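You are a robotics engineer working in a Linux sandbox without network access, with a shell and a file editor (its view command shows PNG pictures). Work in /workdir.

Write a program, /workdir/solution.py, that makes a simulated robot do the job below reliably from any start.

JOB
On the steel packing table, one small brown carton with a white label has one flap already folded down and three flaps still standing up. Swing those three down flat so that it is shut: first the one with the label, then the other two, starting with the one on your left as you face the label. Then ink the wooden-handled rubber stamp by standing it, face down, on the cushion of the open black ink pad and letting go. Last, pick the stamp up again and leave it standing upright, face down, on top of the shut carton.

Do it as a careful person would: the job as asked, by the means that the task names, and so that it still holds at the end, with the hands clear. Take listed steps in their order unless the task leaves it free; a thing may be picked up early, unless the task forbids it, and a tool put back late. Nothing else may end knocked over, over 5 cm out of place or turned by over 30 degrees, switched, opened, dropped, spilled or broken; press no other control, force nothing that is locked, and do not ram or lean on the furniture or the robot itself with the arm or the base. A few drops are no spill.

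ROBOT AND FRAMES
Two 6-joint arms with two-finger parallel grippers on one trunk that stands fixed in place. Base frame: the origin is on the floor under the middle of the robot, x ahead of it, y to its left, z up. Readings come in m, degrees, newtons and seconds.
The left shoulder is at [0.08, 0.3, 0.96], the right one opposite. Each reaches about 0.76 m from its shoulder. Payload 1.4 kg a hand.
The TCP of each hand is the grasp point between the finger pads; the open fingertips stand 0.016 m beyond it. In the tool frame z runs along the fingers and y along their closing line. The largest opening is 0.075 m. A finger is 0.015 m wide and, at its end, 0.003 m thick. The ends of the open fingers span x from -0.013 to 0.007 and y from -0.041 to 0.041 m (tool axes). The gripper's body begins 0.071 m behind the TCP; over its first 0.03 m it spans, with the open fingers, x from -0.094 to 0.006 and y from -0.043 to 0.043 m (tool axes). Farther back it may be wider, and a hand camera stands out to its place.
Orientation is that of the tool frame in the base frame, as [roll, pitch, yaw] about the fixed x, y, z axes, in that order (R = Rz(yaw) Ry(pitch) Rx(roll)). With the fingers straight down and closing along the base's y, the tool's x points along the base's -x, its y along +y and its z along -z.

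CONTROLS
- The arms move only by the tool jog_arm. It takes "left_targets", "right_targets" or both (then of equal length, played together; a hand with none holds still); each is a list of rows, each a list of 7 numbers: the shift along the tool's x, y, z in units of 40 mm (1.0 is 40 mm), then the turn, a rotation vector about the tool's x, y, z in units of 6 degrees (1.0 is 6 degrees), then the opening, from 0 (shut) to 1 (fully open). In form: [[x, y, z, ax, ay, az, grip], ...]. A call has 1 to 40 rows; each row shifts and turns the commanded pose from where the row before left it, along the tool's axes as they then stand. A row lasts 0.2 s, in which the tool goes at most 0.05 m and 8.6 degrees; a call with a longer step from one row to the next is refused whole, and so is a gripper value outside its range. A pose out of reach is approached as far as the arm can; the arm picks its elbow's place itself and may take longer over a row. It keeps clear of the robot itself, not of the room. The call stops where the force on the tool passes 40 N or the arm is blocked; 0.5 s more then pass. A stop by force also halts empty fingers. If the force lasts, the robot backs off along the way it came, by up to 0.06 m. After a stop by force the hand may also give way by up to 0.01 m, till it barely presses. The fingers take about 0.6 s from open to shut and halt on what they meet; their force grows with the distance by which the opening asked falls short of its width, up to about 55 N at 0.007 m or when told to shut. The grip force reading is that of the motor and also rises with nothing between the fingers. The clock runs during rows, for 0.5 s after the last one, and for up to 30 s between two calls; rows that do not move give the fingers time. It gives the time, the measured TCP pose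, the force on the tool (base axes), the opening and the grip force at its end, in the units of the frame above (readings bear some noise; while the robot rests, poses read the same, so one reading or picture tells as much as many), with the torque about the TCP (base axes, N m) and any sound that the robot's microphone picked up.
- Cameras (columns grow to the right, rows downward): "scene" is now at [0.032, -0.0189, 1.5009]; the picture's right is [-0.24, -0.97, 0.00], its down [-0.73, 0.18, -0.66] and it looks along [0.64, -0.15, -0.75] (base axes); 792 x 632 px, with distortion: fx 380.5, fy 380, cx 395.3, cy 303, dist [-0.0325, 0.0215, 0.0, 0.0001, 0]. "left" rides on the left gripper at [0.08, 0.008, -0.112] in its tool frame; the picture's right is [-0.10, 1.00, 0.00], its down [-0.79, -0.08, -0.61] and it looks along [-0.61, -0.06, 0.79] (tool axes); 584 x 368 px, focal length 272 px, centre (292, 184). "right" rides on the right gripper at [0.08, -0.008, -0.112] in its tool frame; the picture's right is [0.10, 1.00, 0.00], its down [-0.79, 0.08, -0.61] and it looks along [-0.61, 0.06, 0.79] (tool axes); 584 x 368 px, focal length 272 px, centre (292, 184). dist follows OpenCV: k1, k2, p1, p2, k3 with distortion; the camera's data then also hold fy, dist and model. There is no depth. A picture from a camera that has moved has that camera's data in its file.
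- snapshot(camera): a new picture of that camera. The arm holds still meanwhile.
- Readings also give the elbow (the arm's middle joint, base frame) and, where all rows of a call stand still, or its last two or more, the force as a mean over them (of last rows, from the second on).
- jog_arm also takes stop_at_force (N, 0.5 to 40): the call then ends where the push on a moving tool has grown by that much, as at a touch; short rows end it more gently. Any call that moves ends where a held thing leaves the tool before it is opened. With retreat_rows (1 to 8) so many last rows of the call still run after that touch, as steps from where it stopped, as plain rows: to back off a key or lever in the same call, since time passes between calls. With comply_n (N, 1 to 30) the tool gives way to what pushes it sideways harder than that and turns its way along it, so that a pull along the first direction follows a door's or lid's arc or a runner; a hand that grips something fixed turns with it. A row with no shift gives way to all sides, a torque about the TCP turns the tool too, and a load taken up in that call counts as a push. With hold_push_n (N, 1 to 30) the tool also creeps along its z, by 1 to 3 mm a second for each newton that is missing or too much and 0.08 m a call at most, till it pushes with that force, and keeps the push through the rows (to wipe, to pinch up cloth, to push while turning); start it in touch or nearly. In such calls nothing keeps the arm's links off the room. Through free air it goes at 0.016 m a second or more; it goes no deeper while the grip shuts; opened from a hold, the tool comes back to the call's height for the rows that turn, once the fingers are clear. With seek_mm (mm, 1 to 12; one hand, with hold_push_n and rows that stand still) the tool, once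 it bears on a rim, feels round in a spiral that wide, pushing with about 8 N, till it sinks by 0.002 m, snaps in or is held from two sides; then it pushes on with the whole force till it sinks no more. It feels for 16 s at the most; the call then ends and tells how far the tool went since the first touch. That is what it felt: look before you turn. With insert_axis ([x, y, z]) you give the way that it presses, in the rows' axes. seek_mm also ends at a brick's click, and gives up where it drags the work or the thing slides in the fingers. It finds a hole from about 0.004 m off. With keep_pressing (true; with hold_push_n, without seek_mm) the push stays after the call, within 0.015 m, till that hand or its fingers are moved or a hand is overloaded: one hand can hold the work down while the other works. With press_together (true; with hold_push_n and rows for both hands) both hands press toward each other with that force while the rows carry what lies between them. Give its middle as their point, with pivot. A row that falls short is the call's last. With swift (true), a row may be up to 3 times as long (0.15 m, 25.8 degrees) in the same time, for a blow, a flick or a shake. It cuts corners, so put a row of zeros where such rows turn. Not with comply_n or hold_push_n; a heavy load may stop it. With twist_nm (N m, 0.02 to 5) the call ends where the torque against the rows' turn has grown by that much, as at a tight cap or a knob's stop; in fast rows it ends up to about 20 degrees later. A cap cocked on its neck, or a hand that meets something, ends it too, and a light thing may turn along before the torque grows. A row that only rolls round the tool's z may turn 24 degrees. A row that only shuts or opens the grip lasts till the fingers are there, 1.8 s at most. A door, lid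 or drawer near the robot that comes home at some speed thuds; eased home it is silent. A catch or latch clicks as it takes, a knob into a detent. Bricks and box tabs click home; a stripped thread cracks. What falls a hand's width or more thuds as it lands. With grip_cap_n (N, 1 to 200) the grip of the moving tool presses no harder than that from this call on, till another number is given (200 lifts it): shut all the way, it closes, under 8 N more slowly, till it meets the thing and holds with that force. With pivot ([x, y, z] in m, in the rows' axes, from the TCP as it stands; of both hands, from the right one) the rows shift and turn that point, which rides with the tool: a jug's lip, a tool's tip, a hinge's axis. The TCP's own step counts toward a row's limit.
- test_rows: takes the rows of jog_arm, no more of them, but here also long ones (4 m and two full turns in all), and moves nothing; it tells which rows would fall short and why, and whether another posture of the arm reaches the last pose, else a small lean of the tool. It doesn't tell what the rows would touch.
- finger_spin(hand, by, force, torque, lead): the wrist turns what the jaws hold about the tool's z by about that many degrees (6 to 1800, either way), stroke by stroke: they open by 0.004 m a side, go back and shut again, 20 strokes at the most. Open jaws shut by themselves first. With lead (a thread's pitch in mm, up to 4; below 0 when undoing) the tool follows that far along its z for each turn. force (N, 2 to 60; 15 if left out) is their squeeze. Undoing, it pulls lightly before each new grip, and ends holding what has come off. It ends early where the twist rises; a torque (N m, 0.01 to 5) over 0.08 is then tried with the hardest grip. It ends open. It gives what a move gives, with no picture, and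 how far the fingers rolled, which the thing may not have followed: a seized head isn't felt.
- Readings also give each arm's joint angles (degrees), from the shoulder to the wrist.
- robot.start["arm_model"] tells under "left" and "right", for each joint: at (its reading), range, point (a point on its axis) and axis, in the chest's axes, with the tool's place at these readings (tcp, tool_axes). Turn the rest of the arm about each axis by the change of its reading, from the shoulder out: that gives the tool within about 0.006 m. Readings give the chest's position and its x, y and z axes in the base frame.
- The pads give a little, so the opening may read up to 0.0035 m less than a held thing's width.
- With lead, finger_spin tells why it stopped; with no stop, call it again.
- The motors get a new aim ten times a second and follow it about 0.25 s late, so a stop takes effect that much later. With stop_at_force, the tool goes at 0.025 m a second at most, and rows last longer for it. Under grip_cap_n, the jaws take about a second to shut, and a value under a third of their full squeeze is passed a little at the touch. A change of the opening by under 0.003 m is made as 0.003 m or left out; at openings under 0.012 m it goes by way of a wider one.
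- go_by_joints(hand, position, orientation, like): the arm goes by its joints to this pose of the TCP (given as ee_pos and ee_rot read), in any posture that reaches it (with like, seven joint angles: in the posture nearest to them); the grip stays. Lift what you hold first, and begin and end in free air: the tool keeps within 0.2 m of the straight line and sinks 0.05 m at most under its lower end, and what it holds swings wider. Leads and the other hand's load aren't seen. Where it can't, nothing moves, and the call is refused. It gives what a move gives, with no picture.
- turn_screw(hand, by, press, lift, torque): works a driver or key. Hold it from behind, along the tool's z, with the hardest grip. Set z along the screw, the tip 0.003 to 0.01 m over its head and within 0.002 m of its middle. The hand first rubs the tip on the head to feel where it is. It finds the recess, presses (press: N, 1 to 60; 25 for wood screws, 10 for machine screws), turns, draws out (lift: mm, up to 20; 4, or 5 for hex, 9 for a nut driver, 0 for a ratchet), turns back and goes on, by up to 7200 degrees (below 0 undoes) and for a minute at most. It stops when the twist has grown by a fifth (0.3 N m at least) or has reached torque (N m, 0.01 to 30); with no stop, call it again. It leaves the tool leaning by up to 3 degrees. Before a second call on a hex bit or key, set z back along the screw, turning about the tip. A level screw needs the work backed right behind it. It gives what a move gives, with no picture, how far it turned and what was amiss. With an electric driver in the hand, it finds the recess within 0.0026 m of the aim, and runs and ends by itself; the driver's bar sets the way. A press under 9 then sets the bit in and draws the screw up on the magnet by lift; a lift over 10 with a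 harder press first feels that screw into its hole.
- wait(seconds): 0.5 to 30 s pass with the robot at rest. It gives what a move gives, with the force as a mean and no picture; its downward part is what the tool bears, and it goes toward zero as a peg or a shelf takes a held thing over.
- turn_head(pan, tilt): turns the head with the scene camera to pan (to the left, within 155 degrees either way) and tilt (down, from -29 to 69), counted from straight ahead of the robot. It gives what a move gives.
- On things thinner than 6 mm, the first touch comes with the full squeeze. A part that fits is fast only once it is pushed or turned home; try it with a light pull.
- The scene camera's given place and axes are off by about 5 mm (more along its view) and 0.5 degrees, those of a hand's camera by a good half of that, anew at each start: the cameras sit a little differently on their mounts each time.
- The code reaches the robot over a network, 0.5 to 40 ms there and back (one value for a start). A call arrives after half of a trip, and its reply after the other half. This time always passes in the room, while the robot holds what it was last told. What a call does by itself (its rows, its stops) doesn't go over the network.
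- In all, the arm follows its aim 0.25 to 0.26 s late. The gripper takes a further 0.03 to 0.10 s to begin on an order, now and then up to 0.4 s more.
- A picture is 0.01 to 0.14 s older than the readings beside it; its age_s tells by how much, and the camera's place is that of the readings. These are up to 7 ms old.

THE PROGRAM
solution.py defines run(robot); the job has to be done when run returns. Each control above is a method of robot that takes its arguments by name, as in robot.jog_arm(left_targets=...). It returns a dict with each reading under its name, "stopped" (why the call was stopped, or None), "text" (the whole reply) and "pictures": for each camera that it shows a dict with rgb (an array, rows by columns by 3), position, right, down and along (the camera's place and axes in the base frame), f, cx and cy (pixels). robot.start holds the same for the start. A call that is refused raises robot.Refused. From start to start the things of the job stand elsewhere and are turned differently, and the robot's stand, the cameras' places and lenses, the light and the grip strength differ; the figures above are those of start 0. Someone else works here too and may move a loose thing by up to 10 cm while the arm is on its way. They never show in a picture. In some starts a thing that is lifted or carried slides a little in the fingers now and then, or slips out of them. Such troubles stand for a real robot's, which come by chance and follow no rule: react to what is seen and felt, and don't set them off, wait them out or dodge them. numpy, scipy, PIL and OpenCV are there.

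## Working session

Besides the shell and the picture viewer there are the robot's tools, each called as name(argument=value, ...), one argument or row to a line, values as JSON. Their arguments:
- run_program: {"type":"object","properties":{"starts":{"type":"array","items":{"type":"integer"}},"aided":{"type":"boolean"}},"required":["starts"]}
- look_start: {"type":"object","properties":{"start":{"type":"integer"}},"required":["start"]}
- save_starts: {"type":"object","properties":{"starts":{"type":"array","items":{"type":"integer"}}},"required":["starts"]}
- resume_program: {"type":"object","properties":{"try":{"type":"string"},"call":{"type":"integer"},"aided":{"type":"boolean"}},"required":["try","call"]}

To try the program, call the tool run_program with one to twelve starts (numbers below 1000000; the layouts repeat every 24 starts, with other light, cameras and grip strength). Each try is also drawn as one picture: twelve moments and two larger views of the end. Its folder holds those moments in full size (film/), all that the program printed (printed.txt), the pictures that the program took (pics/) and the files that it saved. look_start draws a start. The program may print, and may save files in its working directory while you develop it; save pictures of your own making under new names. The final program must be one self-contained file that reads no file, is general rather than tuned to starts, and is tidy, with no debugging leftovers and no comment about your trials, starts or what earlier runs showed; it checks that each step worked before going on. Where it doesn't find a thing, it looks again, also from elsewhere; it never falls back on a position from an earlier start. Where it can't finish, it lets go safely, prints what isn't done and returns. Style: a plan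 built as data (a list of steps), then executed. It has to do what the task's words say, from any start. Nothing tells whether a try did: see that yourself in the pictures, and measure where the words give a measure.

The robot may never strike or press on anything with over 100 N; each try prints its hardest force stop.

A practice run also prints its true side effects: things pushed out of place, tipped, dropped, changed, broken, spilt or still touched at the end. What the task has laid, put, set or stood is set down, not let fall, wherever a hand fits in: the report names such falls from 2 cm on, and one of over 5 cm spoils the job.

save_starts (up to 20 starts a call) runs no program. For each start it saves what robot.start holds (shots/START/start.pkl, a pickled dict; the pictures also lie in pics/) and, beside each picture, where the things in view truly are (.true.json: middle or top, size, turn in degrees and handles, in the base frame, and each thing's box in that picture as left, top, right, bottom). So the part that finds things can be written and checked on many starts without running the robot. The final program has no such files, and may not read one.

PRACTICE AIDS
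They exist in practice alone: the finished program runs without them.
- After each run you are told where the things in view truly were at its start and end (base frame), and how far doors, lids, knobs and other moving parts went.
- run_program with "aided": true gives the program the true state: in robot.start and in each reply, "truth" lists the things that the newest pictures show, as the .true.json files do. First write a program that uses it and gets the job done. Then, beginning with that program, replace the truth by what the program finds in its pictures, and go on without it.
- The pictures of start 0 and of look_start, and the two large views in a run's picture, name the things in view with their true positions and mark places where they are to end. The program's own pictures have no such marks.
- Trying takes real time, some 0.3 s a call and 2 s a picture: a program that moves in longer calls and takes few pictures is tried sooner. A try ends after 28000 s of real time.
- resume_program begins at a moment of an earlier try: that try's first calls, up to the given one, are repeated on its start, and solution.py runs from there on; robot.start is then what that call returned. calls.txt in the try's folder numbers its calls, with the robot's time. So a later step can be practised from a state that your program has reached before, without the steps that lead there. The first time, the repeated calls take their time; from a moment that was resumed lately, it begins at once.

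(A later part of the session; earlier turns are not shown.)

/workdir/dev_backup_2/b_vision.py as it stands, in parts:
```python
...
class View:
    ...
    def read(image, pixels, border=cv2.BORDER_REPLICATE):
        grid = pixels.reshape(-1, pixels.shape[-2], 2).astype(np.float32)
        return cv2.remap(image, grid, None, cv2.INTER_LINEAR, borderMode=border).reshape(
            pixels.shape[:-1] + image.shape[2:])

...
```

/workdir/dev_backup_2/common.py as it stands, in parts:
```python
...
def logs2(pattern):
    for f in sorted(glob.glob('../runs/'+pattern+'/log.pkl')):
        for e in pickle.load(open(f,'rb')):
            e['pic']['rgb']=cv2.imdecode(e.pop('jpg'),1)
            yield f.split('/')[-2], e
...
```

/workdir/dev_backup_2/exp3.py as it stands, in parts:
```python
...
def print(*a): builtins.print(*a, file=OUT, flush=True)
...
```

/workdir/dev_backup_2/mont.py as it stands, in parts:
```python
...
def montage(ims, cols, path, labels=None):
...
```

```bash
cd /workdir/dev; cat b_vision.py
```

```text
# ---------------------------------------------------------------- shapes
# A thing's place is [x, y, z, yaw, pitch, roll]; its shape is a list of convex parts.

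def axes_of(place):
    return Rotation.from_euler("ZYX", np.asarray(place)[..., 3:]).as_matrix()


def put(place, points):
    return np.asarray(points) @ axes_of(place).T + place[:3]


def place_of(point, axes):
    return np.r_[point, Rotation.from_matrix(axes).as_euler("ZYX")]


def level(x, y, z, yaw):
    return np.array([x, y, z, yaw, 0.0, 0.0])


def slab(half, low, high, y=0.0):
    return np.array([[a * half[0], y + b * half[1], z]
                     for a in (-1, 1) for b in (-1, 1) for z in (low, high)])


def lathe(*rings):
    return np.array([radius * heading(a) + z * UP for z, radius in rings for a in np.arange(0, 360, 15) * DEG])


STAMP_SHAPE = [
    np.vstack([slab(FACE_HALF, 0.0, 0.004), slab((0.031, 0.0142), 0.0055, 0.0145),
               slab((0.0292, 0.016), 0.0055, 0.0145), slab((0.0292, 0.0142), 0.004, 0.016)]),
    lathe((0.016, 0.009), (0.035, 0.0067)),
    lathe((0.035, 0.0067), (0.0585, 0.0158), (0.0665, 0.0156), (0.0718, 0.0128), (0.078, 0.0)),
]
FACE = slab(FACE_HALF, 0.0, 0.0)
PAD_SHAPE = [slab(TRAY_HALF, 0.0, 0.016), slab(TRAY_HALF, 0.0, 0.005, 2 * TRAY_HALF[1])]

# Each flap: the way from the carton's middle to its hinge (carton frame: x away from the label,
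# y to the left as one faces it), the hinge's distance and height, half its width, its length.
FLAPS = {
    "label": dict(out=(-1, 0, 0), offset=0.099, height=0.199, half=0.088, length=0.094),
    "left": dict(out=(0, 1, 0), offset=0.090, height=0.202, half=0.095, length=0.090),
    "right": dict(out=(0, -1, 0), offset=0.090, height=0.202, half=0.095, length=0.090),
}


def on_flap(name, angle, radius, along):
    """Points of a flap in the carton's frame; at angle 0 it stands, at 90 degrees it is shut."""
    flap = FLAPS[name]
    out = np.array(flap["out"], float)
    radius, along = np.asarray(radius)[..., None], np.asarray(along)[..., None]
    return ((flap["offset"] - radius * np.sin(angle)) * out
            + (flap["height"] + radius * np.cos(angle)) * UP + along * np.cross(UP, out))


def flap_corners(name, angle):
    flap = FLAPS[name]
    return on_flap(name, angle, flap["length"] * np.array([0, 1, 1, 0]), flap["half"] * np.array([-1, -1, 1, 1]))


def hand_shape(opening):
    """The fingers' tips and roots, then the gripper's body, in the tool frame."""
    def cut(z, back, thickness):
        return [[x, opening / 2 + y, z] for x in (back, 0.0066) for y in (0.0, thickness)]

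    tip = np.array(cut(0.0152, -0.0077, 0.003) + cut(0.0, -0.0162, 0.0044))
    root = np.array(cut(0.0, -0.0162, 0.0044) + cut(-0.066, -0.061, 0.0255))
    body = slab((0.051, 0.055), -0.14, -0.066) - [0.043, 0.0, 0.0]
    return [tip, tip * [1, -1, 1], root, root * [1, -1, 1], body]


def knob_of(stamp):
    return put(stamp, KNOB_Z * UP)


def foot_of(stamp):
    """The point under the stamp's middle, as low as its lowest part."""
    return np.r_[put(stamp, 0.025 * UP)[:2], put(stamp, np.vstack(STAMP_SHAPE))[:, 2].min()]


def moved(place, shift):
    return place + np.r_[shift, 0.0, 0.0, 0.0]


def stands(stamp):
    return axes_of(stamp)[2, 2] > 0.8


def stamp_balls(place, margin=0.0):
    """Balls (x, y, z, radius) round the stamp."""
    centres = [[-0.018, 0, 0.012], [0.018, 0, 0.012], [0, 0, 0.012], [0, 0, 0.037], [0, 0, KNOB_Z]]
    return [(*centre, 0.018 + margin) for centre in put(place, centres)]


def carton_shape(standing):
    """The carton with those flaps standing."""
    return [slab(CARTON_HALF, 0.0, CARTON_HEIGHT)] + [flap_corners(name, 0.0) for name in standing]


# ---------------------------------------------------------------- seeing

def ramp(value, low, high):
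    return np.clip((value - low) / (high - low), 0.0, 1.0)


def colour_step(a, b):
    """How unlike two colours (lightness, warmth, redness) are."""
    return np.linalg.norm((a - b) * np.float32([0.6, 1.0, 2.0]), axis=-1)


def any_edge(inside, outside, ahead, behind):
    step = np.maximum(colour_step(inside, outside) - 0.7 * colour_step(ahead, behind), 0.0)
    return step / (step + 0.12)


def brown_edge(inside, outside, ahead, behind):
    """The rim of wood or card."""
    brown = ramp(inside[..., 1], 0.15, 0.4) * ramp(inside[..., 1] - outside[..., 1], -0.3, 0.0)
    return any_edge(inside, outside, ahead, behind) * (0.25 + 0.75 * brown)


def black_edge(inside, outside, ahead, behind):
    """The rim of a black thing on a lighter ground."""
    step = np.maximum(outside[..., 0] - inside[..., 0] - 0.7 * np.abs(ahead - behind)[..., 0], 0.0)
    return step / (step + 0.2) * ramp(inside[..., 1], 0.5, 0.3)


class View:
    """A picture with its camera; shapes are found by laying their outlines over it."""

    def __init__(self, picture):
        light = np.log(picture["rgb"].astype(np.float32) + 12)
        red, green, blue = np.moveaxis(light, -1, 0)
        tints = [tint - np.float32(np.percentile(tint, 20)) for tint in (red - blue, red - green)]
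        self.colours = np.dstack([light.mean(-1), *tints])
        self.dark = np.median(self.colours[..., 0]) - 0.2
        self.blurred = {}
        self.open = np.ones(red.shape, np.float32)
        self.place = np.array(picture["position"])
        self.axes = np.array([picture["right"], picture["down"], picture["along"]])
        self.focal = np.array([picture["f"], picture.get("fy", picture["f"])])
        self.centre = np.array([picture["cx"], picture["cy"]])
        self.k1, self.k2 = picture.get("dist", (0.0, 0.0))[:2]
        self.random = np.random.default_rng(0)

    def project(self, points):
        local = (points - self.place) @ self.axes.T
        flat = local[..., :2] / np.maximum(local[..., 2:], 0.01)
        r2 = np.minimum((flat ** 2).sum(-1, keepdims=True), 3.0)
        return flat * (1 + self.k1 * r2 + self.k2 * r2 ** 2) * self.focal + self.centre

    @staticmethod
    def read(image, pixels, border=cv2.BORDER_REPLICATE):
        grid = pixels.reshape(-1, pixels.shape[-2], 2).astype(np.float32)
        return cv2.remap(image, grid, None, cv2.INTER_LINEAR, borderMode=border).reshape(
            pixels.shape[:-1] + image.shape[2:])

    def colour(self, pixels, blur=0.6):
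        if blur not in self.blurred:
            self.blurred[blur] = cv2.GaussianBlur(self.colours, (0, 0), blur)
        return self.read(self.blurred[blur], pixels)

    def without(self, place=None, shape=(), balls=()):
        """This view less what lies behind that shape and those balls (x, y, z, radius)."""
        view = copy.copy(self)
        view.open = self.open.copy()
        for part in shape:
            hull = cv2.convexHull(np.round(self.project(put(place, part))).astype(np.int32))
            cv2.fillConvexPoly(view.open, hull, 0.0)
            cv2.polylines(view.open, [hull], True, 0.0, 4)
        for *centre, radius in balls:
            depth = (centre - self.place) @ self.axes[2]
            if depth > radius:
                pixel = tuple(int(v) for v in self.project(np.array(centre)))
                cv2.circle(view.open, pixel, int(self.focal[0] * radius / depth), 0.0, -1)
        return view

    def since(self, earlier):
        """This view less what an earlier one showed just the same."""
        now, before = (cv2.GaussianBlur(view.colours, (0, 0), 1.5) for view in (self, earlier))
        changed = np.float32((colour_step(now, before) > 0.1) | (earlier.open < 0.5))
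        view = copy.copy(self)
        view.open = self.open * cv2.dilate(changed, np.ones((9, 9)))
        return view

    def aligned(self, seen, place):
        """This view with its camera moved so that a thing which it shows at `seen` is at `place`."""
        view, turn = copy.copy(self), axes_of(seen) @ axes_of(place).T
        view.place, view.axes = place[:3] + (self.place - seen[:3]) @ turn, self.axes @ turn
        return view

    def trace(self, corners, pixels, count):
        """Evenly spread points on a line through the corners, with its normals in the picture."""
        sides = np.diff(pixels, axis=0)
        lengths = np.linalg.norm(sides, axis=1) + 1e-9
        ends = np.cumsum(lengths)
        marks = (np.arange(count) + 0.5) * ends[-1] / count
        i = np.searchsorted(ends, marks)
        share = (1 - (ends[i] - marks) / lengths[i])[:, None]
        normals = (sides / lengths[:, None])[i, ::-1] * [1, -1]
        return corners[i] + share * (corners[i + 1] - corners[i]), normals

    def outline(self, place, shape, count=100, lines=()):
        """Points (in the thing's frame) on its silhouette and on `lines`, with outward normals."""
        rims = []
        for part in shape:
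            pixels = self.project(put(place, part))
            order = cv2.convexHull(pixels.astype(np.float32), returnPoints=False)[:, 0]
            order = np.r_[order, order[0]]
            rims.append((part[order], pixels[order]))
        rims += [(line, self.project(put(place, line))) for line in lines]
        lengths = np.array([np.linalg.norm(np.diff(pixels, axis=0), axis=1).sum() for _, pixels in rims])
        found = []
        for k, (corners, pixels) in enumerate(rims):
            points, normals = self.trace(corners, pixels, int(count * lengths[k] / lengths.sum()) + 1)
            beyond = self.project(put(place, points)) + 1.2 * normals
            free = np.ones(len(points), bool)
            for j, (_, other) in enumerate(rims[:len(shape)] if k < len(shape) else []):
                if j != k:
                    outward = np.diff(other, axis=0)[:, ::-1] * [1, -1]
                    free &= (((beyond[:, None] - other[:-1]) * outward).sum(-1) > 0).any(axis=1)
            found.append((points[free], normals[free]))
        return [np.vstack(column) for column in zip(*found)]

    def merits(self, places, outline, edge, width):
        """For each place and point of the outline: how well an edge shows there, and if it is in view."""
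        points, normals = outline
        pixels = self.project(points @ axes_of(places).transpose(0, 2, 1) + places[:, None, :3])
        across, along = width * normals, width * normals[:, ::-1] * [1, -1]
        merit = edge(*(self.colour(pixels + way, width / 2) for way in (-across, across, along, -along)))
        return merit, self.read(self.open, pixels, cv2.BORDER_CONSTANT)

    def match(self, places, outline, edge, width):
        """For each place, how well the picture shows the outline there (0 to 1)."""
        merit, seen = self.merits(places, outline, edge, width)
        return (merit * seen + 0.3 * (1 - seen)).mean(axis=1)

    def fit(self, guess, spread, shape, edge, widths=(3.0, 2.0, 1.3), lines=(), tries=2):
        """The best place for a shape about `spread` from a guess, and its match."""
        spread = np.array(spread, float)
        free = spread > 0

        def rate(places, outline, width):
            doubt = 0.003 * (((places - guess)[:, free] / spread[free]) ** 2).sum(axis=1)
            return self.match(places, outline, edge, width) - doubt

        def climb(best, reach, widths):
            cover = np.diag((reach * spread[free]) ** 2)
            for width in widths:
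                outline = self.outline(best, shape, 160, lines)
                for _ in range(6):
                    places = np.tile(best, (200, 1))
                    places[1:, free] = self.random.multivariate_normal(best[free], cover, 199)
                    elite = places[np.argsort(-rate(places, outline, width))[:20]]
                    moves = (elite - best)[:, free]
                    cover = 0.25 * cover + 0.75 * moves.T @ moves / len(moves)
                    best = elite[:8].mean(axis=0)
                cover = cover + np.diag((0.1 * spread[free]) ** 2)
            return rate(best[None], self.outline(best, shape, 320, lines), widths[-1])[0], best

        found = [climb(np.array(guess, float), 1.0, widths[k % max(len(widths) - 2, 2):]) for k in range(tries)]
        if free[:3].all():
            best = max(found, key=lambda item: item[0])[1]
            depth = np.r_[best[:3] - self.place, 0, 0, 0]
            found += [climb(best + share * depth, 0.2, widths[-3:]) for share in (-0.12, -0.05, 0.0, 0.05, 0.12)]
        best = max(found, key=lambda item: item[0])[1]
        return best, self.match(best[None], self.outline(best, shape, 320, lines), edge, widths[-1])[0]

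    def fit_about(self, pivot, guess, shape, edge, widths, turn=3.5 * DEG):
        """Like fit, for a hand's camera, which errs by shifts and by turns about a point near the hand."""
        spread = [0.014, 0.014, 0.014, 1.4 * turn, turn, turn]
        place, match = self.fit(level(*pivot, 0.0), spread, [put(guess, part) - pivot for part in shape],
                                edge, widths, tries=6)
        return place_of(put(place, guess[:3] - pivot), axes_of(place) @ axes_of(guess)), match

    def sweep(self, region, step, stances, shape, edge, width, likely, keep=4):
        """The best few places apart from each other in a region (x and y ranges) of the table.

        `stances` are places at the origin; `likely` picks the spots worth trying."""
        tile = np.arange(-0.06 + step / 2, 0.06, step)
        tile = np.array([[x, y, 0, 0, 0, 0] for x in tile for y in tile])
        found = []
        for x in np.arange(region[0] + 0.06, region[1] + 0.06, 0.12):
            for y in np.arange(region[2] + 0.06, region[3] + 0.06, 0.12):
                for stance in stances:
                    places = tile + stance + [x, y, 0, 0, 0, 0]
                    places = places[likely(places)]
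                    if len(places):
                        outline = self.outline(places.mean(axis=0), shape, 70)
                        merit = self.match(places, outline, edge, width)
                        found.append((merit.max(), places[merit.argmax()]))
        best = []
        for _, place in sorted(found, key=lambda item: -item[0]):
            if len(best) < keep and all(np.linalg.norm(place[:2] - other[:2]) > 0.02 for other in best):
                best.append(place)
        return best

    def sample(self, places, points):
        """For each place, the colours at the thing's points, and which of them are in view."""
        pixels = self.project(np.array(points) @ axes_of(places).transpose(0, 2, 1) + places[:, None, :3])
        return self.colour(pixels), self.read(self.open, pixels, cv2.BORDER_CONSTANT)

    def shows(self, places, points, test):
        """For each place, the share of the thing's points whose colour passes the test."""
        colours, seen = self.sample(places, points)
        return (test(colours) * seen).sum(axis=1) / np.maximum(seen.sum(axis=1), 0.3 * len(points))

    def is_black(self, colour):
        return (colour[..., 0] < self.dark) & (colour[..., 1] < 0.35)

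    def lightness(self, place, points, percentile):
        colours, seen = self.sample(place[None], points)
        return np.percentile(colours[seen > 0.5, 0], percentile) if seen.sum() > 5 else np.nan

    def kept(self, earlier, place, shape, edge):
        """The share of a thing's edges that still show where an earlier view showed them."""
        outline = self.outline(place, shape, 300)
        before, was_seen = earlier.merits(place[None], outline, edge, 2.0)
        now, seen = self.merits(place[None], outline, edge, 2.0)
        weight = before * was_seen * (0.12 + 0.88 * seen)
        return 1 - (weight * seen * (now < 0.5 * before)).sum() / max(weight.sum(), 1.0)
```

```bash
cd /workdir/dev; cat b2_find.py; cat common.py; cat mont.py
```

```text
# ---------------------------------------------------------------- finding the things

def grid(xs, ys, z, count=14):
    return [[x, y, z] for x in np.linspace(*xs, count) for y in np.linspace(*ys, count)]


def around(place, reach):
    return place[0] - reach, place[0] + reach, place[1] - reach, place[1] + reach


def best_of(fits, least, last=None):
    """The place with the best match, if that is good enough; an unmoved thing is a little likelier."""
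    def rate(fit):
        return fit[1] + 0.05 * (last is not None and np.linalg.norm(fit[0][:3] - last[:3]) < 0.01)

    best = max(fits, key=rate, default=None)
    return best[0] if best and rate(best) >= least else None


def is_brown(colour):
    return (colour[..., 1] > 0.27) & (colour[..., 1] < 1.05)


def is_wood(colour):
    return (colour[..., 1] > 0.27) & (colour[..., 1] < 0.75)


def label_contrast(view, carton):
    """How much darker the row of print on the standing flap is than the bare card."""
    rows = [view.lightness(carton, on_flap("label", 0.0, radius, np.linspace(-0.07, 0.07, 60)), 25)
            for radius in np.arange(0.02, 0.076, 0.004)]
    return np.nan_to_num(np.median(rows) - np.min(rows[5:]))


def find_carton(view, standing, last):
    shape = carton_shape(standing)
    x = CARTON_HALF[0]
    front = [[-x, across, z] for across in (-0.07, 0, 0.07) for z in (0.02, 0.1, 0.18)]
    table = [[-x - 0.05, across, 0] for across in (-0.07, 0, 0.07)]
    near_rim = on_flap("label", 0.0, FLAPS["label"]["length"] * ("label" in standing), np.array([-0.075, 0.075]))
    rims = [near_rim, np.array([[x, -0.06, CARTON_HEIGHT], [x, 0.06, CARTON_HEIGHT]])]

    def likely(places):
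        return (view.shows(places, front, is_brown) > 0.7) & (view.shows(places, table, is_brown) < 0.7)

    def fit(guess):
        place, match = view.fit(guess, [0.007, 0.007, 0, 3 * DEG, 0, 0], shape, brown_edge,
                                (4.0, 3.0, 2.0, 1.3), rims, tries=4)
        if last is None:
            match -= 0.2 * ramp(label_contrast(view, place), 0.15, 0.03)
        return place, match

    region, yaw = (CARTON_AREA, 0.0) if last is None else (around(last, 0.12), last[3])
    stances = [level(0, 0, TABLE_Z, yaw + turn) for turn in np.arange(-30, 31, 5) * DEG]
    guesses = view.sweep(region, 0.008, stances, shape, brown_edge, 3.0, likely, 4)
    fits = [fit(guess) for guess in guesses + ([] if last is None else [last])]
    if fits:
        best = max(fits, key=lambda fit: fit[1])[0]
        fits += [fit(best + [0, 0, 0, turn * DEG, 0, 0]) for turn in (-12, -6, 6, 12)]
    return best_of(fits, 0.3, last)


def find_pad(view, last):
    face = grid((-0.04, 0.04), (-0.02, 0.09), 0.01, 4)

    def likely(places):
        return view.shows(places, face, view.is_black) > 0.7

    def mottle(place, y, z):
        points = grid((-0.038, 0.038), (y - 0.016, y + 0.016), z, 20)
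        return np.nan_to_num(min(view.lightness(place, points, 97) - view.lightness(place, points, 50), 0.2), nan=0.1)

    def fit(guess):
        """The lid is told from the cushion by its flatness and by its smudges."""
        place, match = view.fit(guess, [0.005, 0.005, 0, 4 * DEG, 0, 0], PAD_SHAPE, black_edge, (2.5, 1.8, 1.3))
        return place, match + mottle(place, 2 * TRAY_HALF[1], 0.003) - mottle(place, 0.0, CUSHION_Z - TABLE_Z)

    stances = [level(0, 0, TABLE_Z, yaw) for yaw in np.arange(0, 360, 10) * DEG]
    for region in ([] if last is None else [around(last, 0.15)]) + [WORK_AREA]:
        guesses = view.sweep(region, 0.006, stances, PAD_SHAPE, black_edge, 2.5, likely)
        fits = [fit(guess) for guess in guesses + ([] if last is None else [last])]
        fits += [fit(level(*put(place, [0, 2 * TRAY_HALF[1], 0]), wrap(place[3] + np.pi))) for place, _ in fits]
        pad = best_of(fits, 0.45, last)
        if pad is not None:
            return pad
    return None


# The ways in which the stamp can rest: yaw, pitch and roll.
STANDING = [(yaw, 0.0, 0.0) for yaw in np.arange(0, 180, 15) * DEG]
LYING = [(yaw, *angles) for yaw in np.arange(0, 360, 15) * DEG for angles in ((0.0, 90 * DEG), (106 * DEG, 0.0))]


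def lies_over(point, place, half):
    return (np.abs((point - place[:3]) @ axes_of(place))[:2] < half).all()


def on_carton_level(stamp):
    return stamp[2] > CARTON_TOP - 0.01


STAMP_WOOD = [[0, 0, KNOB_Z], [0, 0, 0.05], [0, 0, 0.04], [0.018, 0, 0.016], [-0.018, 0, 0.016]]


def fit_stamp(view, guess):
    """The stamp's place near a guess, and how well its outline and its colours show there."""
    place, match = view.fit(guess, [0.005, 0.005, 0, 8 * DEG, 0, 0], STAMP_SHAPE, any_edge,
                            (2.0, 2.0, 1.5, 1.1), tries=3)
    if unit(place[:3] - view.place) @ axes_of(place)[:, 2] > 0.25:      # the rubber is turned to the camera
        face = grid((-0.022, 0.022), (-0.007, 0.007), 0.0, 4)
        return place, match + 0.2 * (view.shows(place[None], face, view.is_black)[0] - 0.8)
    return place, match + 0.15 * (view.shows(place[None], STAMP_WOOD, is_wood)[0] - 1)


def find_stamp(view, carton, pad, last, earlier, doubted):
    """The stamp, standing or lying on the table, the pad or the carton.

    It is not where an `earlier` view without it looks the same, and less likely at `doubted` places."""
    view = view if earlier is None else view.since(earlier)
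    beside = view.without(carton, carton_shape([]))
    ground = [0.06 * heading(angle) for angle in np.arange(0, 360, 30) * DEG]

    def fit(guess):
        """Refine a guess, on the cushion if the camera's ray to it meets that first."""
        if on_carton_level(guess):
            place, match = fit_stamp(view, guess)
            return place, match * lies_over(foot_of(place), carton, CARTON_HALF)
        foot = foot_of(guess)
        ray = (foot - view.place) / (foot[2] - view.place[2])
        height = CUSHION_Z if lies_over(foot + ray * (CUSHION_Z - foot[2]), pad, TRAY_HALF) else TABLE_Z
        place, match = fit_stamp(beside, moved(guess, ray * (height - foot[2])))
        return place, match - 0.15 * beside.shows(level(*foot_of(place), 0.0)[None], ground, is_brown)[0]

    def search(region, height, keep):
        seen, least = beside if height == TABLE_Z else view, 0.55 if earlier is None else 0.15
        for attitudes in (STANDING, LYING):
            stances = [np.r_[0.0, 0.0, 0.0, attitude] for attitude in attitudes]
            stances = [moved(stance, height * UP - foot_of(stance)) for stance in stances]
            yield from seen.sweep(region, 0.004, stances, STAMP_SHAPE, any_edge, 2.0,
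                                  lambda places: seen.shows(places, STAMP_WOOD, is_wood) > least, keep)

    def trusted(fit):
        return fit[1] - 0.08 * sum(np.linalg.norm(fit[0][:3] - other[:3]) < 0.015 for other in doubted)

    searches, fits = [(WORK_AREA, TABLE_Z, 6), (around(carton, 0.12), CARTON_TOP, 3)], []
    if last is not None:
        searches.insert(0, (around(last, 0.055), CARTON_TOP if on_carton_level(last) else TABLE_Z, 2))
        fits.append(fit(last))
    for where in searches:
        fits = [found for found in fits + [fit(guess) for guess in search(*where)] if trusted(found) >= 0.42]
        if fits and max(map(trusted, fits)) >= 0.55:
            break
    return max(fits, key=trusted)[0] if fits else None


def bare_spots(view, carton, pad):
    """Points of the table, on the pad's side of the carton, round which only bare steel shows."""
    disc = [radius * heading(angle) for radius in np.arange(0.005, 0.06, 0.005) for angle in np.arange(0, 360, 6) * DEG]
    spots = np.array([level(carton[0] + x, carton[1] + y * np.sign(pad[1] - carton[1]), TABLE_Z, 0.0)
                      for x in np.arange(-0.16, 0.12, 0.03) for y in np.arange(0.0, 0.49, 0.03)])
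    pixels = view.project(spots[:, None, :3] + disc)
    colours = view.colour(pixels, 0.9)
    bare = ((colour_step(colours, view.colour(pixels, 2.5)) < 0.06) & ~is_brown(colours)
            & (view.read(view.open, pixels, cv2.BORDER_CONSTANT) > 0.5))
    return list(spots[bare.mean(axis=1) > 0.99, :3])


def cushion_margin(pad, stamp):
    """How far the stamp's face keeps inside the cushion's edges."""
    corners = (put(stamp, FACE) - pad[:3]) @ axes_of(pad)
    return (CUSHION_HALF - np.abs(corners[:, :2])).min()


def slit_shows(view, carton, span, doubt):
    """Whether the black line shows that opens between the label flap and the back flap as they lie level.

    It is looked for over that span across the carton, up to `doubt` from where it is expected."""
    share = np.linspace(0.0, 1.0, 50)
    points = put(carton, [[0.0, y, CARTON_HEIGHT] for y in np.linspace(*span, len(share))])
    scale = view.focal[1] / np.linalg.norm(points.mean(axis=0) - view.place)
    kernel = np.ones((int(0.011 * scale) * 2 + 1, 1), np.uint8)
    black = cv2.morphologyEx(view.colours[..., 0], cv2.MORPH_BLACKHAT, kernel)
    black = cv2.dilate(black, np.ones((2, 1), np.uint8))
    shifts = np.arange(-doubt * scale, doubt * scale, 0.7)
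    lines = np.array([a + (b - a) * share for a in shifts for b in shifts if abs(a - b) < 0.8 * doubt * scale])
    pixels = view.project(points) + lines[..., None] * [0, 1]
    seen = view.read(view.open, pixels, cv2.BORDER_CONSTANT)
    hits = ((view.read(black, pixels) > 0.25) * seen).sum(axis=1)
    return (hits / np.maximum(seen.sum(axis=1), 0.6 * len(share))).max()


def side_flap_angle(view, carton, name):
    """How far a side flap is folded, by its rear edge."""
    rear = FLAPS[name]["half"] * np.cross(UP, FLAPS[name]["out"])[0]

    def match(angle):
        line = on_flap(name, angle, np.array([0.02, 0.085]), rear)
        return view.match(carton[None], view.outline(carton, [], 40, [line]), any_edge, 1.3)[0]

    return max(np.arange(40, 95) * DEG, key=match)
import pickle, json, time, glob, sys
from mont import montage
exec(open('a_head.py').read()); exec(open('b_vision.py').read()); exec(open('b2_find.py').read()); exec(open('c_arm.py').read()); exec(open('d_geom.py').read())
def logs(pattern='../runs/00[45]_start*/log.pkl'):
    for f in sorted(glob.glob(pattern)):
        for e in pickle.load(open(f,'rb')):
            yield f.split('/')[-2], e
def tr_carton(T):
    b=T['printed parcel carton']; return level(*b['centre'][:2],0.8,(b['yaw']+90)*DEG)
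def tr_stamp(T):
    t=T['rubber stamp']; return level(*t['centre'][:2],t['centre'][2]-0.039,t['yaw']*DEG)
def tr_pad(T):
    if 'ink pad/top' in T: t=T['ink pad/top']; return level(*t['top'][:2],0.8,t['yaw']*DEG)
    t=T['ink pad']; y=t['yaw']*DEG; c=np.array(t['centre'])-0.036*heading(y+np.pi/2); return level(*c[:2],0.8,y)
def tr_flaps(T): return [T["printed parcel carton %s flap" % n]["now"] for n in ("front", "left", "right", "back")]
def shots():
    for d in sorted(glob.glob('../shots/*'),key=lambda d:int(d.split('/')[-1])):
        st=pickle.load(open(d+'/start.pkl','rb')); T={}
        for c in ['scene','left','right']:
            for t in json.load(open(f'{d}/pics/000_{c}.true.json'))['things']: T[t['name']+('/top' if 'top' in t else '')]=t
        yield int(d.split('/')[-1]), st, T
def draw(pic,items,centre,half,zoom):
    v=View(pic); c=np.round(v.project(np.array(centre))).astype(int)
    im=cv2.copyMakeBorder(pic['rgb'],400,400,400,400,cv2.BORDER_CONSTANT)[c[1]-half+400:c[1]+half+400,c[0]-half+400:c[0]+half+400]
    im=cv2.resize(im,None,fx=zoom,fy=zoom,interpolation=cv2.INTER_CUBIC)
    for place,shape,*lines in items:
        p,n=v.outline(place,shape,120,*lines)
        for q in (v.project(put(place,p))-c+half+0.5)*zoom-0.5: cv2.circle(im,(int(round(q[0])),int(round(q[1]))),1,(0,255,0),-1)
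    return im
def hand_place(r,s): return np.r_[r[s+'_ee_pos'],np.array(r[s+'_ee_rot'])[::-1]*DEG]
_cal={}
def calib(run,side):
    k=(int(run.split('start')[1]),side)
    if k not in _cal:
        S=pickle.load(open('../shots/%d/start.pkl'%k[0],'rb')); v=View(S['pictures'][side]); h=hand_place(S,side)
        p,m=v.fit(h,[.004,.004,.004,0,0,0],hand_shape(0.075)[:4],black_edge,(5,3,2,1.3),tries=1)
        _cal[k]=axes_of(h).T@(h[:3]-p[:3]); print('   calib',k,round(m,2),(_cal[k]*1000).round(1))
    return _cal[k]
def hand_view(run,e):
    v=View(e['pic']); s=e['cam']; h=hand_place(e['read'],s)
    v.place+=axes_of(h)@calib(run,s); return v.without(h,hand_shape(e['read'][s+'_grip_width'])),h
def overlay(pic,v,items):
    im=pic['rgb'].copy()
    for place,shape,*lines in items:
        p,n=v.outline(place,shape,300,*lines)
        for q in v.project(put(place,p)): cv2.circle(im,(int(round(q[0])),int(round(q[1]))),1,(0,255,0),-1)
    return im
class FakeRobot:
    def __init__(self,S): self.start=S
def arms_for(run,read):
    S=pickle.load(open('../shots/%d/start.pkl'%(int(run.split('start')[1])%24),'rb'))
    A=make_arms(S)
    for a in A: a.note(read)
    return A
def scene_view(run,e):
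    v=View(e['pic']); A=arms_for(run,e['read'])
    for a in A: v=v.without(a.place,hand_shape(a.opening),a.balls())
    return v,A

def make_arms(S):
    keep=Arm.view_of; Arm.view_of=lambda *a:None
    A=[Arm(FakeRobot(S),s) for s in SIDES]; Arm.view_of=keep
    return A

def logs2(pattern):
    for f in sorted(glob.glob('../runs/'+pattern+'/log.pkl')):
        for e in pickle.load(open(f,'rb')):
            e['pic']['rgb']=cv2.imdecode(e.pop('jpg'),1)
            yield f.split('/')[-2], e
def state_arms(run,e):
    A=arms_for(run,e['read'])
    for a,s in zip(A,e['state']['arms']):
        a.offset=s['offset']; a.aim=s['aim']; a.camera_shift=s['shift']; a.camera_match=1; a.note(e['read'])
    return A
def view2(run,e):
    A=state_arms(run,e)
    if e['cam']=='scene':
        v=View(e['pic'])
        for a in A: v=v.without(a.place,hand_shape(a.opening),a.balls())
        return v,A
    a=A[SIDES.index(e['cam'])]; return a.view_of(e['pic']),A
def dataset(n):
    D=pickle.load(open('/tmp/set%s.pkl'%n,'rb'))
    for e in D: e['pic']['rgb']=cv2.imdecode(e.pop('jpg'),1)
    return D
_S={}
def arms_for(run,read):
    k=int(run.split('start')[1])%24
    if k not in _S: _S[k]=pickle.load(open('../shots/%d/start.pkl'%k,'rb'))
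    A=make_arms(_S[k])
    for a in A: a.note(read)
    return A
import numpy as np, cv2
def montage(ims, cols, path, labels=None):
    h=max(i.shape[0] for i in ims); w=max(i.shape[1] for i in ims)
    rows=(len(ims)+cols-1)//cols
    M=np.zeros((rows*h,cols*w,3),np.uint8)
    for k,i in enumerate(ims):
        i=np.ascontiguousarray(i).copy()
        if labels: cv2.putText(i,str(labels[k]),(3,14),0,0.45,(255,0,0),1)
        M[k//cols*h:k//cols*h+i.shape[0],k%cols*w:k%cols*w+i.shape[1]]=i
    cv2.imwrite(path,M[...,::-1])
```

```bash
cd /workdir/runs/018_start8017; ls; ls film; cat out.txt | cut -c1-200 | sed -n 30,140p; sed -n 150,185p calls.txt | cut -c1-220
```

```text
calls.txt
film
film.png
log.pkl
out.txt
pics
printed.txt
solution.py
00_0s.png
01_29s.png
02_49s.png
03_77s.png
04_106s.png
05_170s.png
06_198s.png
07_261s.png
08_328s.png
09_358s.png
10_379s.png
11_405s.png
  [60] sink True z 1.014 [None, None, None] (5s)
  [64] best_of [0.45, 0.45, 0.45, 0.45]
  [64] find_carton [0.616 0.089 0.8   0.042 0.    0.   ] flaps [None, None, None] (24s)
  [64] slit_shows 0.00 (-0.05, -0.015) [None, None, None]
  [64] side_flap_angle 87
  [65] best_of [0.45, 0.45, 0.45, 0.45]
  [65] find_carton [0.616 0.089 0.8   0.043 0.    0.   ] flaps [None, None, None] (22s)
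  [65] best_of [0.66, 0.66, 0.41, 0.41]
  [65] find_pad [0.635 0.272 0.8   5.328 0.    0.   ] (25s)
  [65] find_stamp stands [29.  0.  0.] mid [0.437 0.295 0.839] n=12 0.74 L0.52 L0.51 0.42 L0.37 L0.35 (92s)
  [65] choose_grasp left skew 50 tilt 40
  [72] fit_about m 0.73 shift [22 -4 -8] turn [-3. -5.  1.] (7s)
  [75] fit_about m 0.71 shift [-5  5  0] turn [-2. -5.  1.] (7s)
  [79] fit_about m 0.71 shift [-3  1  1] turn [-1. -6.  0.] (6s)
  [79] line_up offset [-4  3 -8] miss [-2  2 -4] (24s)
  [81] set_grip 0.0 open 0.0288 lag [-8  4 -5]
  [83] take_stamp open 0.0288 lag [ -9   5 -13] (39s)
  [83] choose_release [0.633 0.273 0.864] skew -30 tilt 40 lean 40 twist -20 knob [-10   0  -7]
  [89] fit_about m 0.61 shift [-2  1  1] turn [-7.  2. -2.] (4s)
  [100] sink off [ 0 -1] True z 0.871 open 0.0288 lag [5 2 9]  (5s)
  [101] set_grip 1.0 open 0.0746 lag [-1  4  5]
  [102] set_stamp_down stands [-52.   0.   0.] mid [0.63  0.271 0.853]  (8s)
  [104] best_of [0.45, 0.45, 0.45, 0.45]
  [104] find_carton [0.617 0.089 0.8   0.044 0.    0.   ] flaps [None, None, None] (14s)
  [104] best_of [0.68, 0.68, 0.64, 0.57]
  [104] find_pad [0.636 0.272 0.8   5.335 0.    0.   ] (3s)
  [104] find_stamp stands [-56.   0.   0.] mid [0.619 0.262 0.853] n=5 0.72 0.71 L0.50 L0.41 0.26 margin -4 
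PRINT stand the stamp on the ink pad's cushion: not yet done
  [105] best_of [0.45, 0.45, 0.45, 0.45]
  [105] find_carton [0.616 0.089 0.8   0.043 0.    0.   ] flaps [None, None, None] (22s)
  [105] best_of [0.66, 0.66, 0.66, 0.54]
  [105] find_pad [0.636 0.271 0.8   5.333 0.    0.   ] (9s)
  [105] find_stamp stands [-56.   0.   0.] mid [0.619 0.262 0.853] n=5 0.72 0.71 L0.50 L0.41 0.27 margin -5  (12s)
  [105] choose_grasp left skew -5 tilt 60
  [107] kept 0.85 stamp
  [111] fit_about m 0.72 shift [-3  0 22] turn [ 0. -6.  3.] (6s)
  [113] fit_about m 0.72 shift [ 1  0 -4] turn [ 0. -6.  2.] (7s)
  [117] fit_about m 0.72 shift [-3  0 -4] turn [ 0. -7.  1.] (8s)
  [121] fit_about m 0.73 shift [0 1 2] turn [ 0. -7.  1.] (8s)
  [121] line_up offset [  1   2 -24] miss [-2  0 -1] (35s)
  [123] set_grip 0.0 open 0.0293 lag [ -9   5 -11]
  [125] take_stamp open 0.0293 lag [ -9   4 -27] (45s)
  [125] choose_release [0.636 0.271 0.866] skew -5 tilt 60 lean 60 twist -47 knob [-8  0 -5]
  [130] fit_about m 0.64 shift [ 0 -1  0] turn [ 0. -8.  0.] (7s)
  [143] sink off [ 0 -1] True z 0.868 open 0.0293 lag [ 7  4 10]  (6s)
  [144] set_grip 1.0 open 0.0750 lag [-5  5 -5]
  [145] set_stamp_down stands [-55.   0.   0.] mid [0.631 0.271 0.853]  (8s)
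  [147] best_of [0.45, 0.45, 0.45, 0.45]
  [147] find_carton [0.619 0.089 0.8   0.036 0.    0.   ] flaps [None, None, None] (17s)
  [147] best_of [0.74, 0.74, 0.74, 0.56]
  [147] find_pad [ 0.634  0.271  0.8   -0.96   0.     0.   ] (7s)
  [147] find_stamp stands [126.   0.   0.] mid [0.632 0.27  0.853] n=5 0.73 0.73 L0.50 L0.50 0.25 margin 13  (4s)
  [148] best_of [0.45, 0.45, 0.45, 0.45]
  [148] find_carton [0.616 0.089 0.8   0.044 0.    0.   ] flaps [None, None, None] (17s)
  [148] best_of [0.61, 0.61, 0.6, 0.56]
  [148] find_pad [ 0.634  0.271  0.8   -0.963  0.     0.   ] (8s)
  [148] find_stamp stands [125.   0.   0.] mid [0.632 0.27  0.853] n=4 0.73 0.73 L0.50 L0.45 margin 13  (12s)
  [148] choose_grasp left skew 0 tilt 60 (4s)
  [154] fit_about m 0.72 shift [3 0 7] turn [-0. -6.  0.] (5s)
  [157] fit_about m 0.71 shift [-1  0 -4] turn [-0. -5.  1.] (5s)
  [159] fit_about m 0.72 shift [-3  0 -3] turn [ 0. -7.  1.]
  [163] fit_about m 0.73 shift [0 1 1] turn [-0. -7.  1.]
  [165] fit_about m 0.72 shift [0 1 0] turn [ 0. -7.  1.]
  [165] line_up offset [  1  -1 -25] miss [-1  1 -1] (23s)
  [167] set_grip 0.0 open 0.0295 lag [ -8   4 -15]
  [169] take_stamp open 0.0295 lag [ -8   2 -26] (33s)
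  [169] choose_release [0.615 0.134 1.057] skew -0 tilt 60 lean 60 twist 129 knob [-7  0 -5]
  [173] kept 0.39 carton
PRINT stand the stamp on the carton: the carton seems to have moved
PRINT stand the stamp on the carton: not yet done
  [176] best_of [0.46, 0.46, 0.46, 0.46]
  [176] find_carton [0.611 0.068 0.8   0.049 0.    0.   ] flaps [None, None, None] (7s)
  [176] best_of [0.52, 0.52, 0.46, 0.46]
  [176] find_pad [0.659 0.264 0.8   0.583 0.    0.   ]
  [176] choose_release [0.609 0.113 1.057] skew 0 tilt 60 lean 60 twist 129 knob [-7  0 -5]
  [185] fit_about m 0.58 shift [1 0 0] turn [-2. -5. -0.]
  [196] sink off [-3  1] True z 1.058 open 0.0295 lag [2 0 8]  (5s)
  [197] set_grip 1.0 open 0.0750 lag [-2  1 -6]
  [198] set_stamp_down stands [110.   0.   0.] mid [0.606 0.114 1.042]  (7s)
  [201] best_of [0.45, 0.44, 0.43, 0.43]
  [201] find_carton [0.611 0.068 0.8   0.053 0.    0.   ] flaps [None, None, None] (7s)
  [201] best_of [0.75, 0.75, 0.45, 0.45]
  [201] find_pad [0.634 0.271 0.8   5.317 0.    0.   ]
  [201] find_stamp stands [110.   0.   0.] mid [0.608 0.119 1.042] n=5 0.71 0.71 L0.36 L0.33 0.29 (4s)
PRINT The carton is shut and the inked stamp stands on it.
END [None, None, None] {} calls 201 real 688 s
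150 327.7 s snapshot
151 328.7 s jog_arm
152 329.5 s jog_arm
153 330.2 s jog_arm
154 330.2 s snapshot
155 333.4 s jog_arm
156 334.1 s jog_arm
157 334.1 s snapshot
158 337.7 s jog_arm
159 337.7 s snapshot
160 340.2 s jog_arm
161 340.9 s jog_arm
162 341.7 s jog_arm
163 341.7 s snapshot
164 344.3 s jog_arm
165 344.3 s snapshot
166 349.8 s jog_arm
167 351.3 s jog_arm
168 352.9 s jog_arm
169 353.8 s jog_arm
170 355.9 s jog_arm
171 355.9 s snapshot
172 357.9 s jog_arm
173 357.9 s snapshot
174 360.2 s jog_arm
175 363.1 s jog_arm
176 363.1 s snapshot
177 376.3 s jog_arm
178 376.4 s snapshot
179 379.0 s jog_arm
180 379.0 s snapshot
181 380.2 s jog_arm
182 380.9 s jog_arm
183 381.9 s jog_arm
184 383.0 s jog_arm
185 383.0 s snapshot
```

```bash
cd /workdir/runs/018_start8022; grep -n -B4 -A8 "short call" out.txt | cut -c1-260; cd ../018_start8023;  grep -n -B4 -A8 "short call" out.txt | cut -c1-260
```

```text
59-  [89] take_stamp open 0.0292 lag [ -4   1 -10] (27s)
60-  [89] choose_release [0.688 0.273 0.869] skew 0 tilt 50 lean 50 twist 109 knob [-4  0 -6]
61-  [94] fit_about m 0.65 shift [0 0 0] turn [-0. -1. -1.] (4s)
62-  [104] sink off [ 3 -1] True z 0.874 open 0.0292 lag [11  0  9]  (4s)
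63:  !!! short call 105 ["left hand out of reach, approached as far as the arm can: row 1 (row 1: the arm can't take that pose from this posture; short by 0.0 m and 3.0 degrees)"]
64-PRINT stand the stamp on the ink pad's cushion: the left arm did not get there: out of reach
65-  [108] best_of [0.5, 0.5, 0.5, 0.5]
66-  [108] find_carton [0.595 0.019 0.8   0.058 0.    0.   ] flaps [None, None, None] (24s)
67-  [108] best_of [0.65, 0.65, 0.65, 0.65]
68-  [108] find_pad [ 0.685  0.273  0.8   -1.25   0.     0.   ] (10s)
69-  [108] find_stamp stands [105.   0.   0.] mid [0.684 0.273 0.853] n=5 0.68 0.68 L0.52 L0.41 0.29 margin 13  (11s)
70-  [109] best_of [0.5, 0.5, 0.49, 0.49]
71-  [109] find_carton [0.595 0.019 0.8   0.058 0.    0.   ] flaps [None, None, None] (27s)
--
81-  [123] take_stamp open 0.0297 lag [-15   0 -28] (29s)
82-  [123] choose_release [0.593 0.063 1.06 ] skew 0 tilt 60 lean 60 twist 106 knob [-3  0 -3]
83-  [129] fit_about m 0.59 shift [0 0 0] turn [-0. -2. -0.]
84-  [142] sink off [-2  1] True z 1.061 open 0.0297 lag [-7 -3  9]  (7s)
85:  !!! short call 143 ["left hand out of reach, approached as far as the arm can: row 1 (row 1: the arm can't take that pose from this posture; short by 0.0 m and 4.0 degrees)"]
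86-PRINT stand the stamp on the carton: the left arm did not get there: out of reach
87-  [146] best_of [0.48, 0.48, 0.48, 0.47]
88-  [146] find_carton [0.598 0.019 0.8   0.051 0.    0.   ] flaps [None, None, None] (21s)
89-  [146] best_of [0.78, 0.78, 0.78, 0.45]
90-  [146] find_pad [ 0.686  0.273  0.8   -1.245  0.     0.   ] (9s)
91-  [146] find_stamp stands [84.  0.  0.] mid [0.588 0.066 1.042] n=5 0.65 0.65 0.33 L0.30 L0.23 (11s)
92-PRINT The carton is shut and the inked stamp stands on it.
93-END [None, None, None] {} calls 146 real 590 s
81-  [131] take_stamp open 0.0294 lag [ -6  -2 -14] (29s)
82-  [131] choose_release [0.566 0.119 1.059] skew -0 tilt 50 lean 50 twist 33 knob [-3  0 -5]
83-  [140] fit_about m 0.63 shift [ 1 -2  0] turn [ 2.  1. -0.] (5s)
84-  [151] sink off [-2  0] True z 1.061 open 0.0294 lag [ 3 -4  9]  (5s)
85:  !!! short call 152 ["left hand out of reach, approached as far as the arm can: row 1 (row 1: the arm can't take that pose from this posture; short by 0.0 m and 3.0 degrees)"]
86-PRINT stand the stamp on the carton: the left arm did not get there: out of reach
87-  [155] best_of [0.47, 0.47, 0.47, 0.47]
88-  [155] find_carton [0.574 0.073 0.8   0.039 0.    0.   ] flaps [None, None, None] (21s)
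89-  [155] best_of [0.77, 0.77, 0.77, 0.41]
90-  [155] find_pad [0.575 0.338 0.8   3.811 0.    0.   ] (11s)
91-  [155] find_stamp stands [14.  0.  0.] mid [0.562 0.123 1.042] n=4 0.62 0.62 L0.46 L0.35 (9s)
92-PRINT The carton is shut and the inked stamp stands on it.
93-END [None, None, None] {} calls 155 real 606 s
```

```bash
cd /workdir/dev; cat > /tmp/v.py <<'E'
exec(open('common.py').read())
ims=[];lab=[]
for run,e in logs2('018_start8017'):
    if e['call'] in (148,165,171,173,176,178,180):
        print(e['call'],e['cam'],e['who'],np.round(e['read']['left_ee_pos'],3),e['read']['left_ee_rot'],e['read']['left_ft_force'],e['read']['left_joint angles'],np.round(e['state']['arms'][0]['aim'],3),e['read']['time_s'])
        if e['cam']=='scene':
            im=e['pic']['rgb'][100:460,150:560]
            ims.append(cv2.resize(im,None,fx=1.5,fy=1.5,interpolation=cv2.INTER_CUBIC)); lab.append(e['call'])
montage(ims,3,'/tmp/m.png',lab)
E
python /tmp/v.py
```

```text
Traceback (most recent call last):
  File "/tmp/v.py", line 1, in <module>
    exec(open('common.py').read())
    ~~~~^^^^^^^^^^^^^^^^^^^^^^^^^^
  File "<string>", line 2, in <module>
ModuleNotFoundError: No module named 'mont'
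```

View /tmp/m.png

```text
The path /tmp/m.png does not exist. Please provide a valid path.
```

```bash
cd /workdir/dev; PYTHONPATH=. python /tmp/v.py
```

```text
Traceback (most recent call last):
  File "/tmp/v.py", line 1, in <module>
    exec(open('common.py').read())
    ~~~~^^^^^^^^^^^^^^^^^^^^^^^^^^
  File "<string>", line 2, in <module>
  File "/workdir/dev/mont.py", line 1, in <module>
    import numpy as np, cv2
ModuleNotFoundError: No module named 'cv2'
```

View /tmp/m.png

```text
The path /tmp/m.png does not exist. Please provide a valid path.
```

```bash
cd /workdir/dev; cp /tmp/v.py v.py; python v.py
```

```text
148 scene ['overviews', 'survey', 'move_stamp', 'stamp_carton', '<module>', '_run_code'] [0.198 0.544 1.026] [177.7, 19.4, -121.9] [0.3, -0.4, -2.7] [-59.2, -5.9, 0.0, 99.5, 66.9, 92.0, -1.0] [0.2   0.543 1.    1.047 0.349] 296.8
165 left ['sight_stamp', 'line_up', 'take_stamp', 'move_stamp', 'stamp_carton', '<module>'] [0.631 0.27  0.892] [178.7, 57.7, 175.6] [-2.8, 0.0, -1.4] [3.1, 34.7, 0.0, 97.5, -9.9, 90.3, -0.7] [ 0.642  0.266  0.883 -0.053  1.047] 344.3
171 scene ['watch', 'travel', 'dropping_travel', 'carry_stamp', 'move_stamp', 'stamp_carton'] [0.639 0.27  1.093] [178.6, 58.2, 175.6] [-11.7, 0.4, -7.7] [3.1, 31.2, 0.0, 56.2, 34.4, 90.2, -0.7] [ 0.642  0.268  1.08  -0.053  1.047] 355.9
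173 scene ['watch', 'travel', 'dropping_travel', 'carry_stamp', 'move_stamp', 'stamp_carton'] [0.61  0.137 1.089] [177.4, 56.5, 161.5] [-3.0, -0.5, -2.8] [17.0, 31.1, 0.0, 56.1, 36.3, 91.3, -0.9] [ 0.615  0.134  1.089 -0.292  1.047] 357.9
176 scene ['overviews', 'survey', 'move_stamp', 'stamp_carton', '<module>', '_run_code'] [0.624 0.272 0.932] [178.4, 58.2, 175.3] [0.5, -0.4, 2.4] [2.9, 29.4, 0.0, 96.2, -3.9, 90.0, -1.0] [ 0.632  0.27   0.913 -0.053  1.047] 363.1
178 scene ['watch', 'travel', 'dropping_travel', 'carry_stamp', 'move_stamp', 'stamp_carton'] [0.59  0.273 1.148] [178.4, 58.2, 175.1] [-10.3, 1.1, -7.5] [3.0, 22.8, 0.0, 55.3, 43.7, 90.0, -1.0] [ 0.592  0.272  1.133 -0.053  1.047] 376.3
180 scene ['watch', 'travel', 'dropping_travel', 'carry_stamp', 'move_stamp', 'stamp_carton'] [0.603 0.116 1.098] [179.3, 57.1, 160.7] [-6.6, 2.6, -5.4] [18.7, 31.0, 0.0, 54.4, 37.4, 90.2, -0.3] [ 0.609  0.113  1.089 -0.329  1.047] 379.0
```

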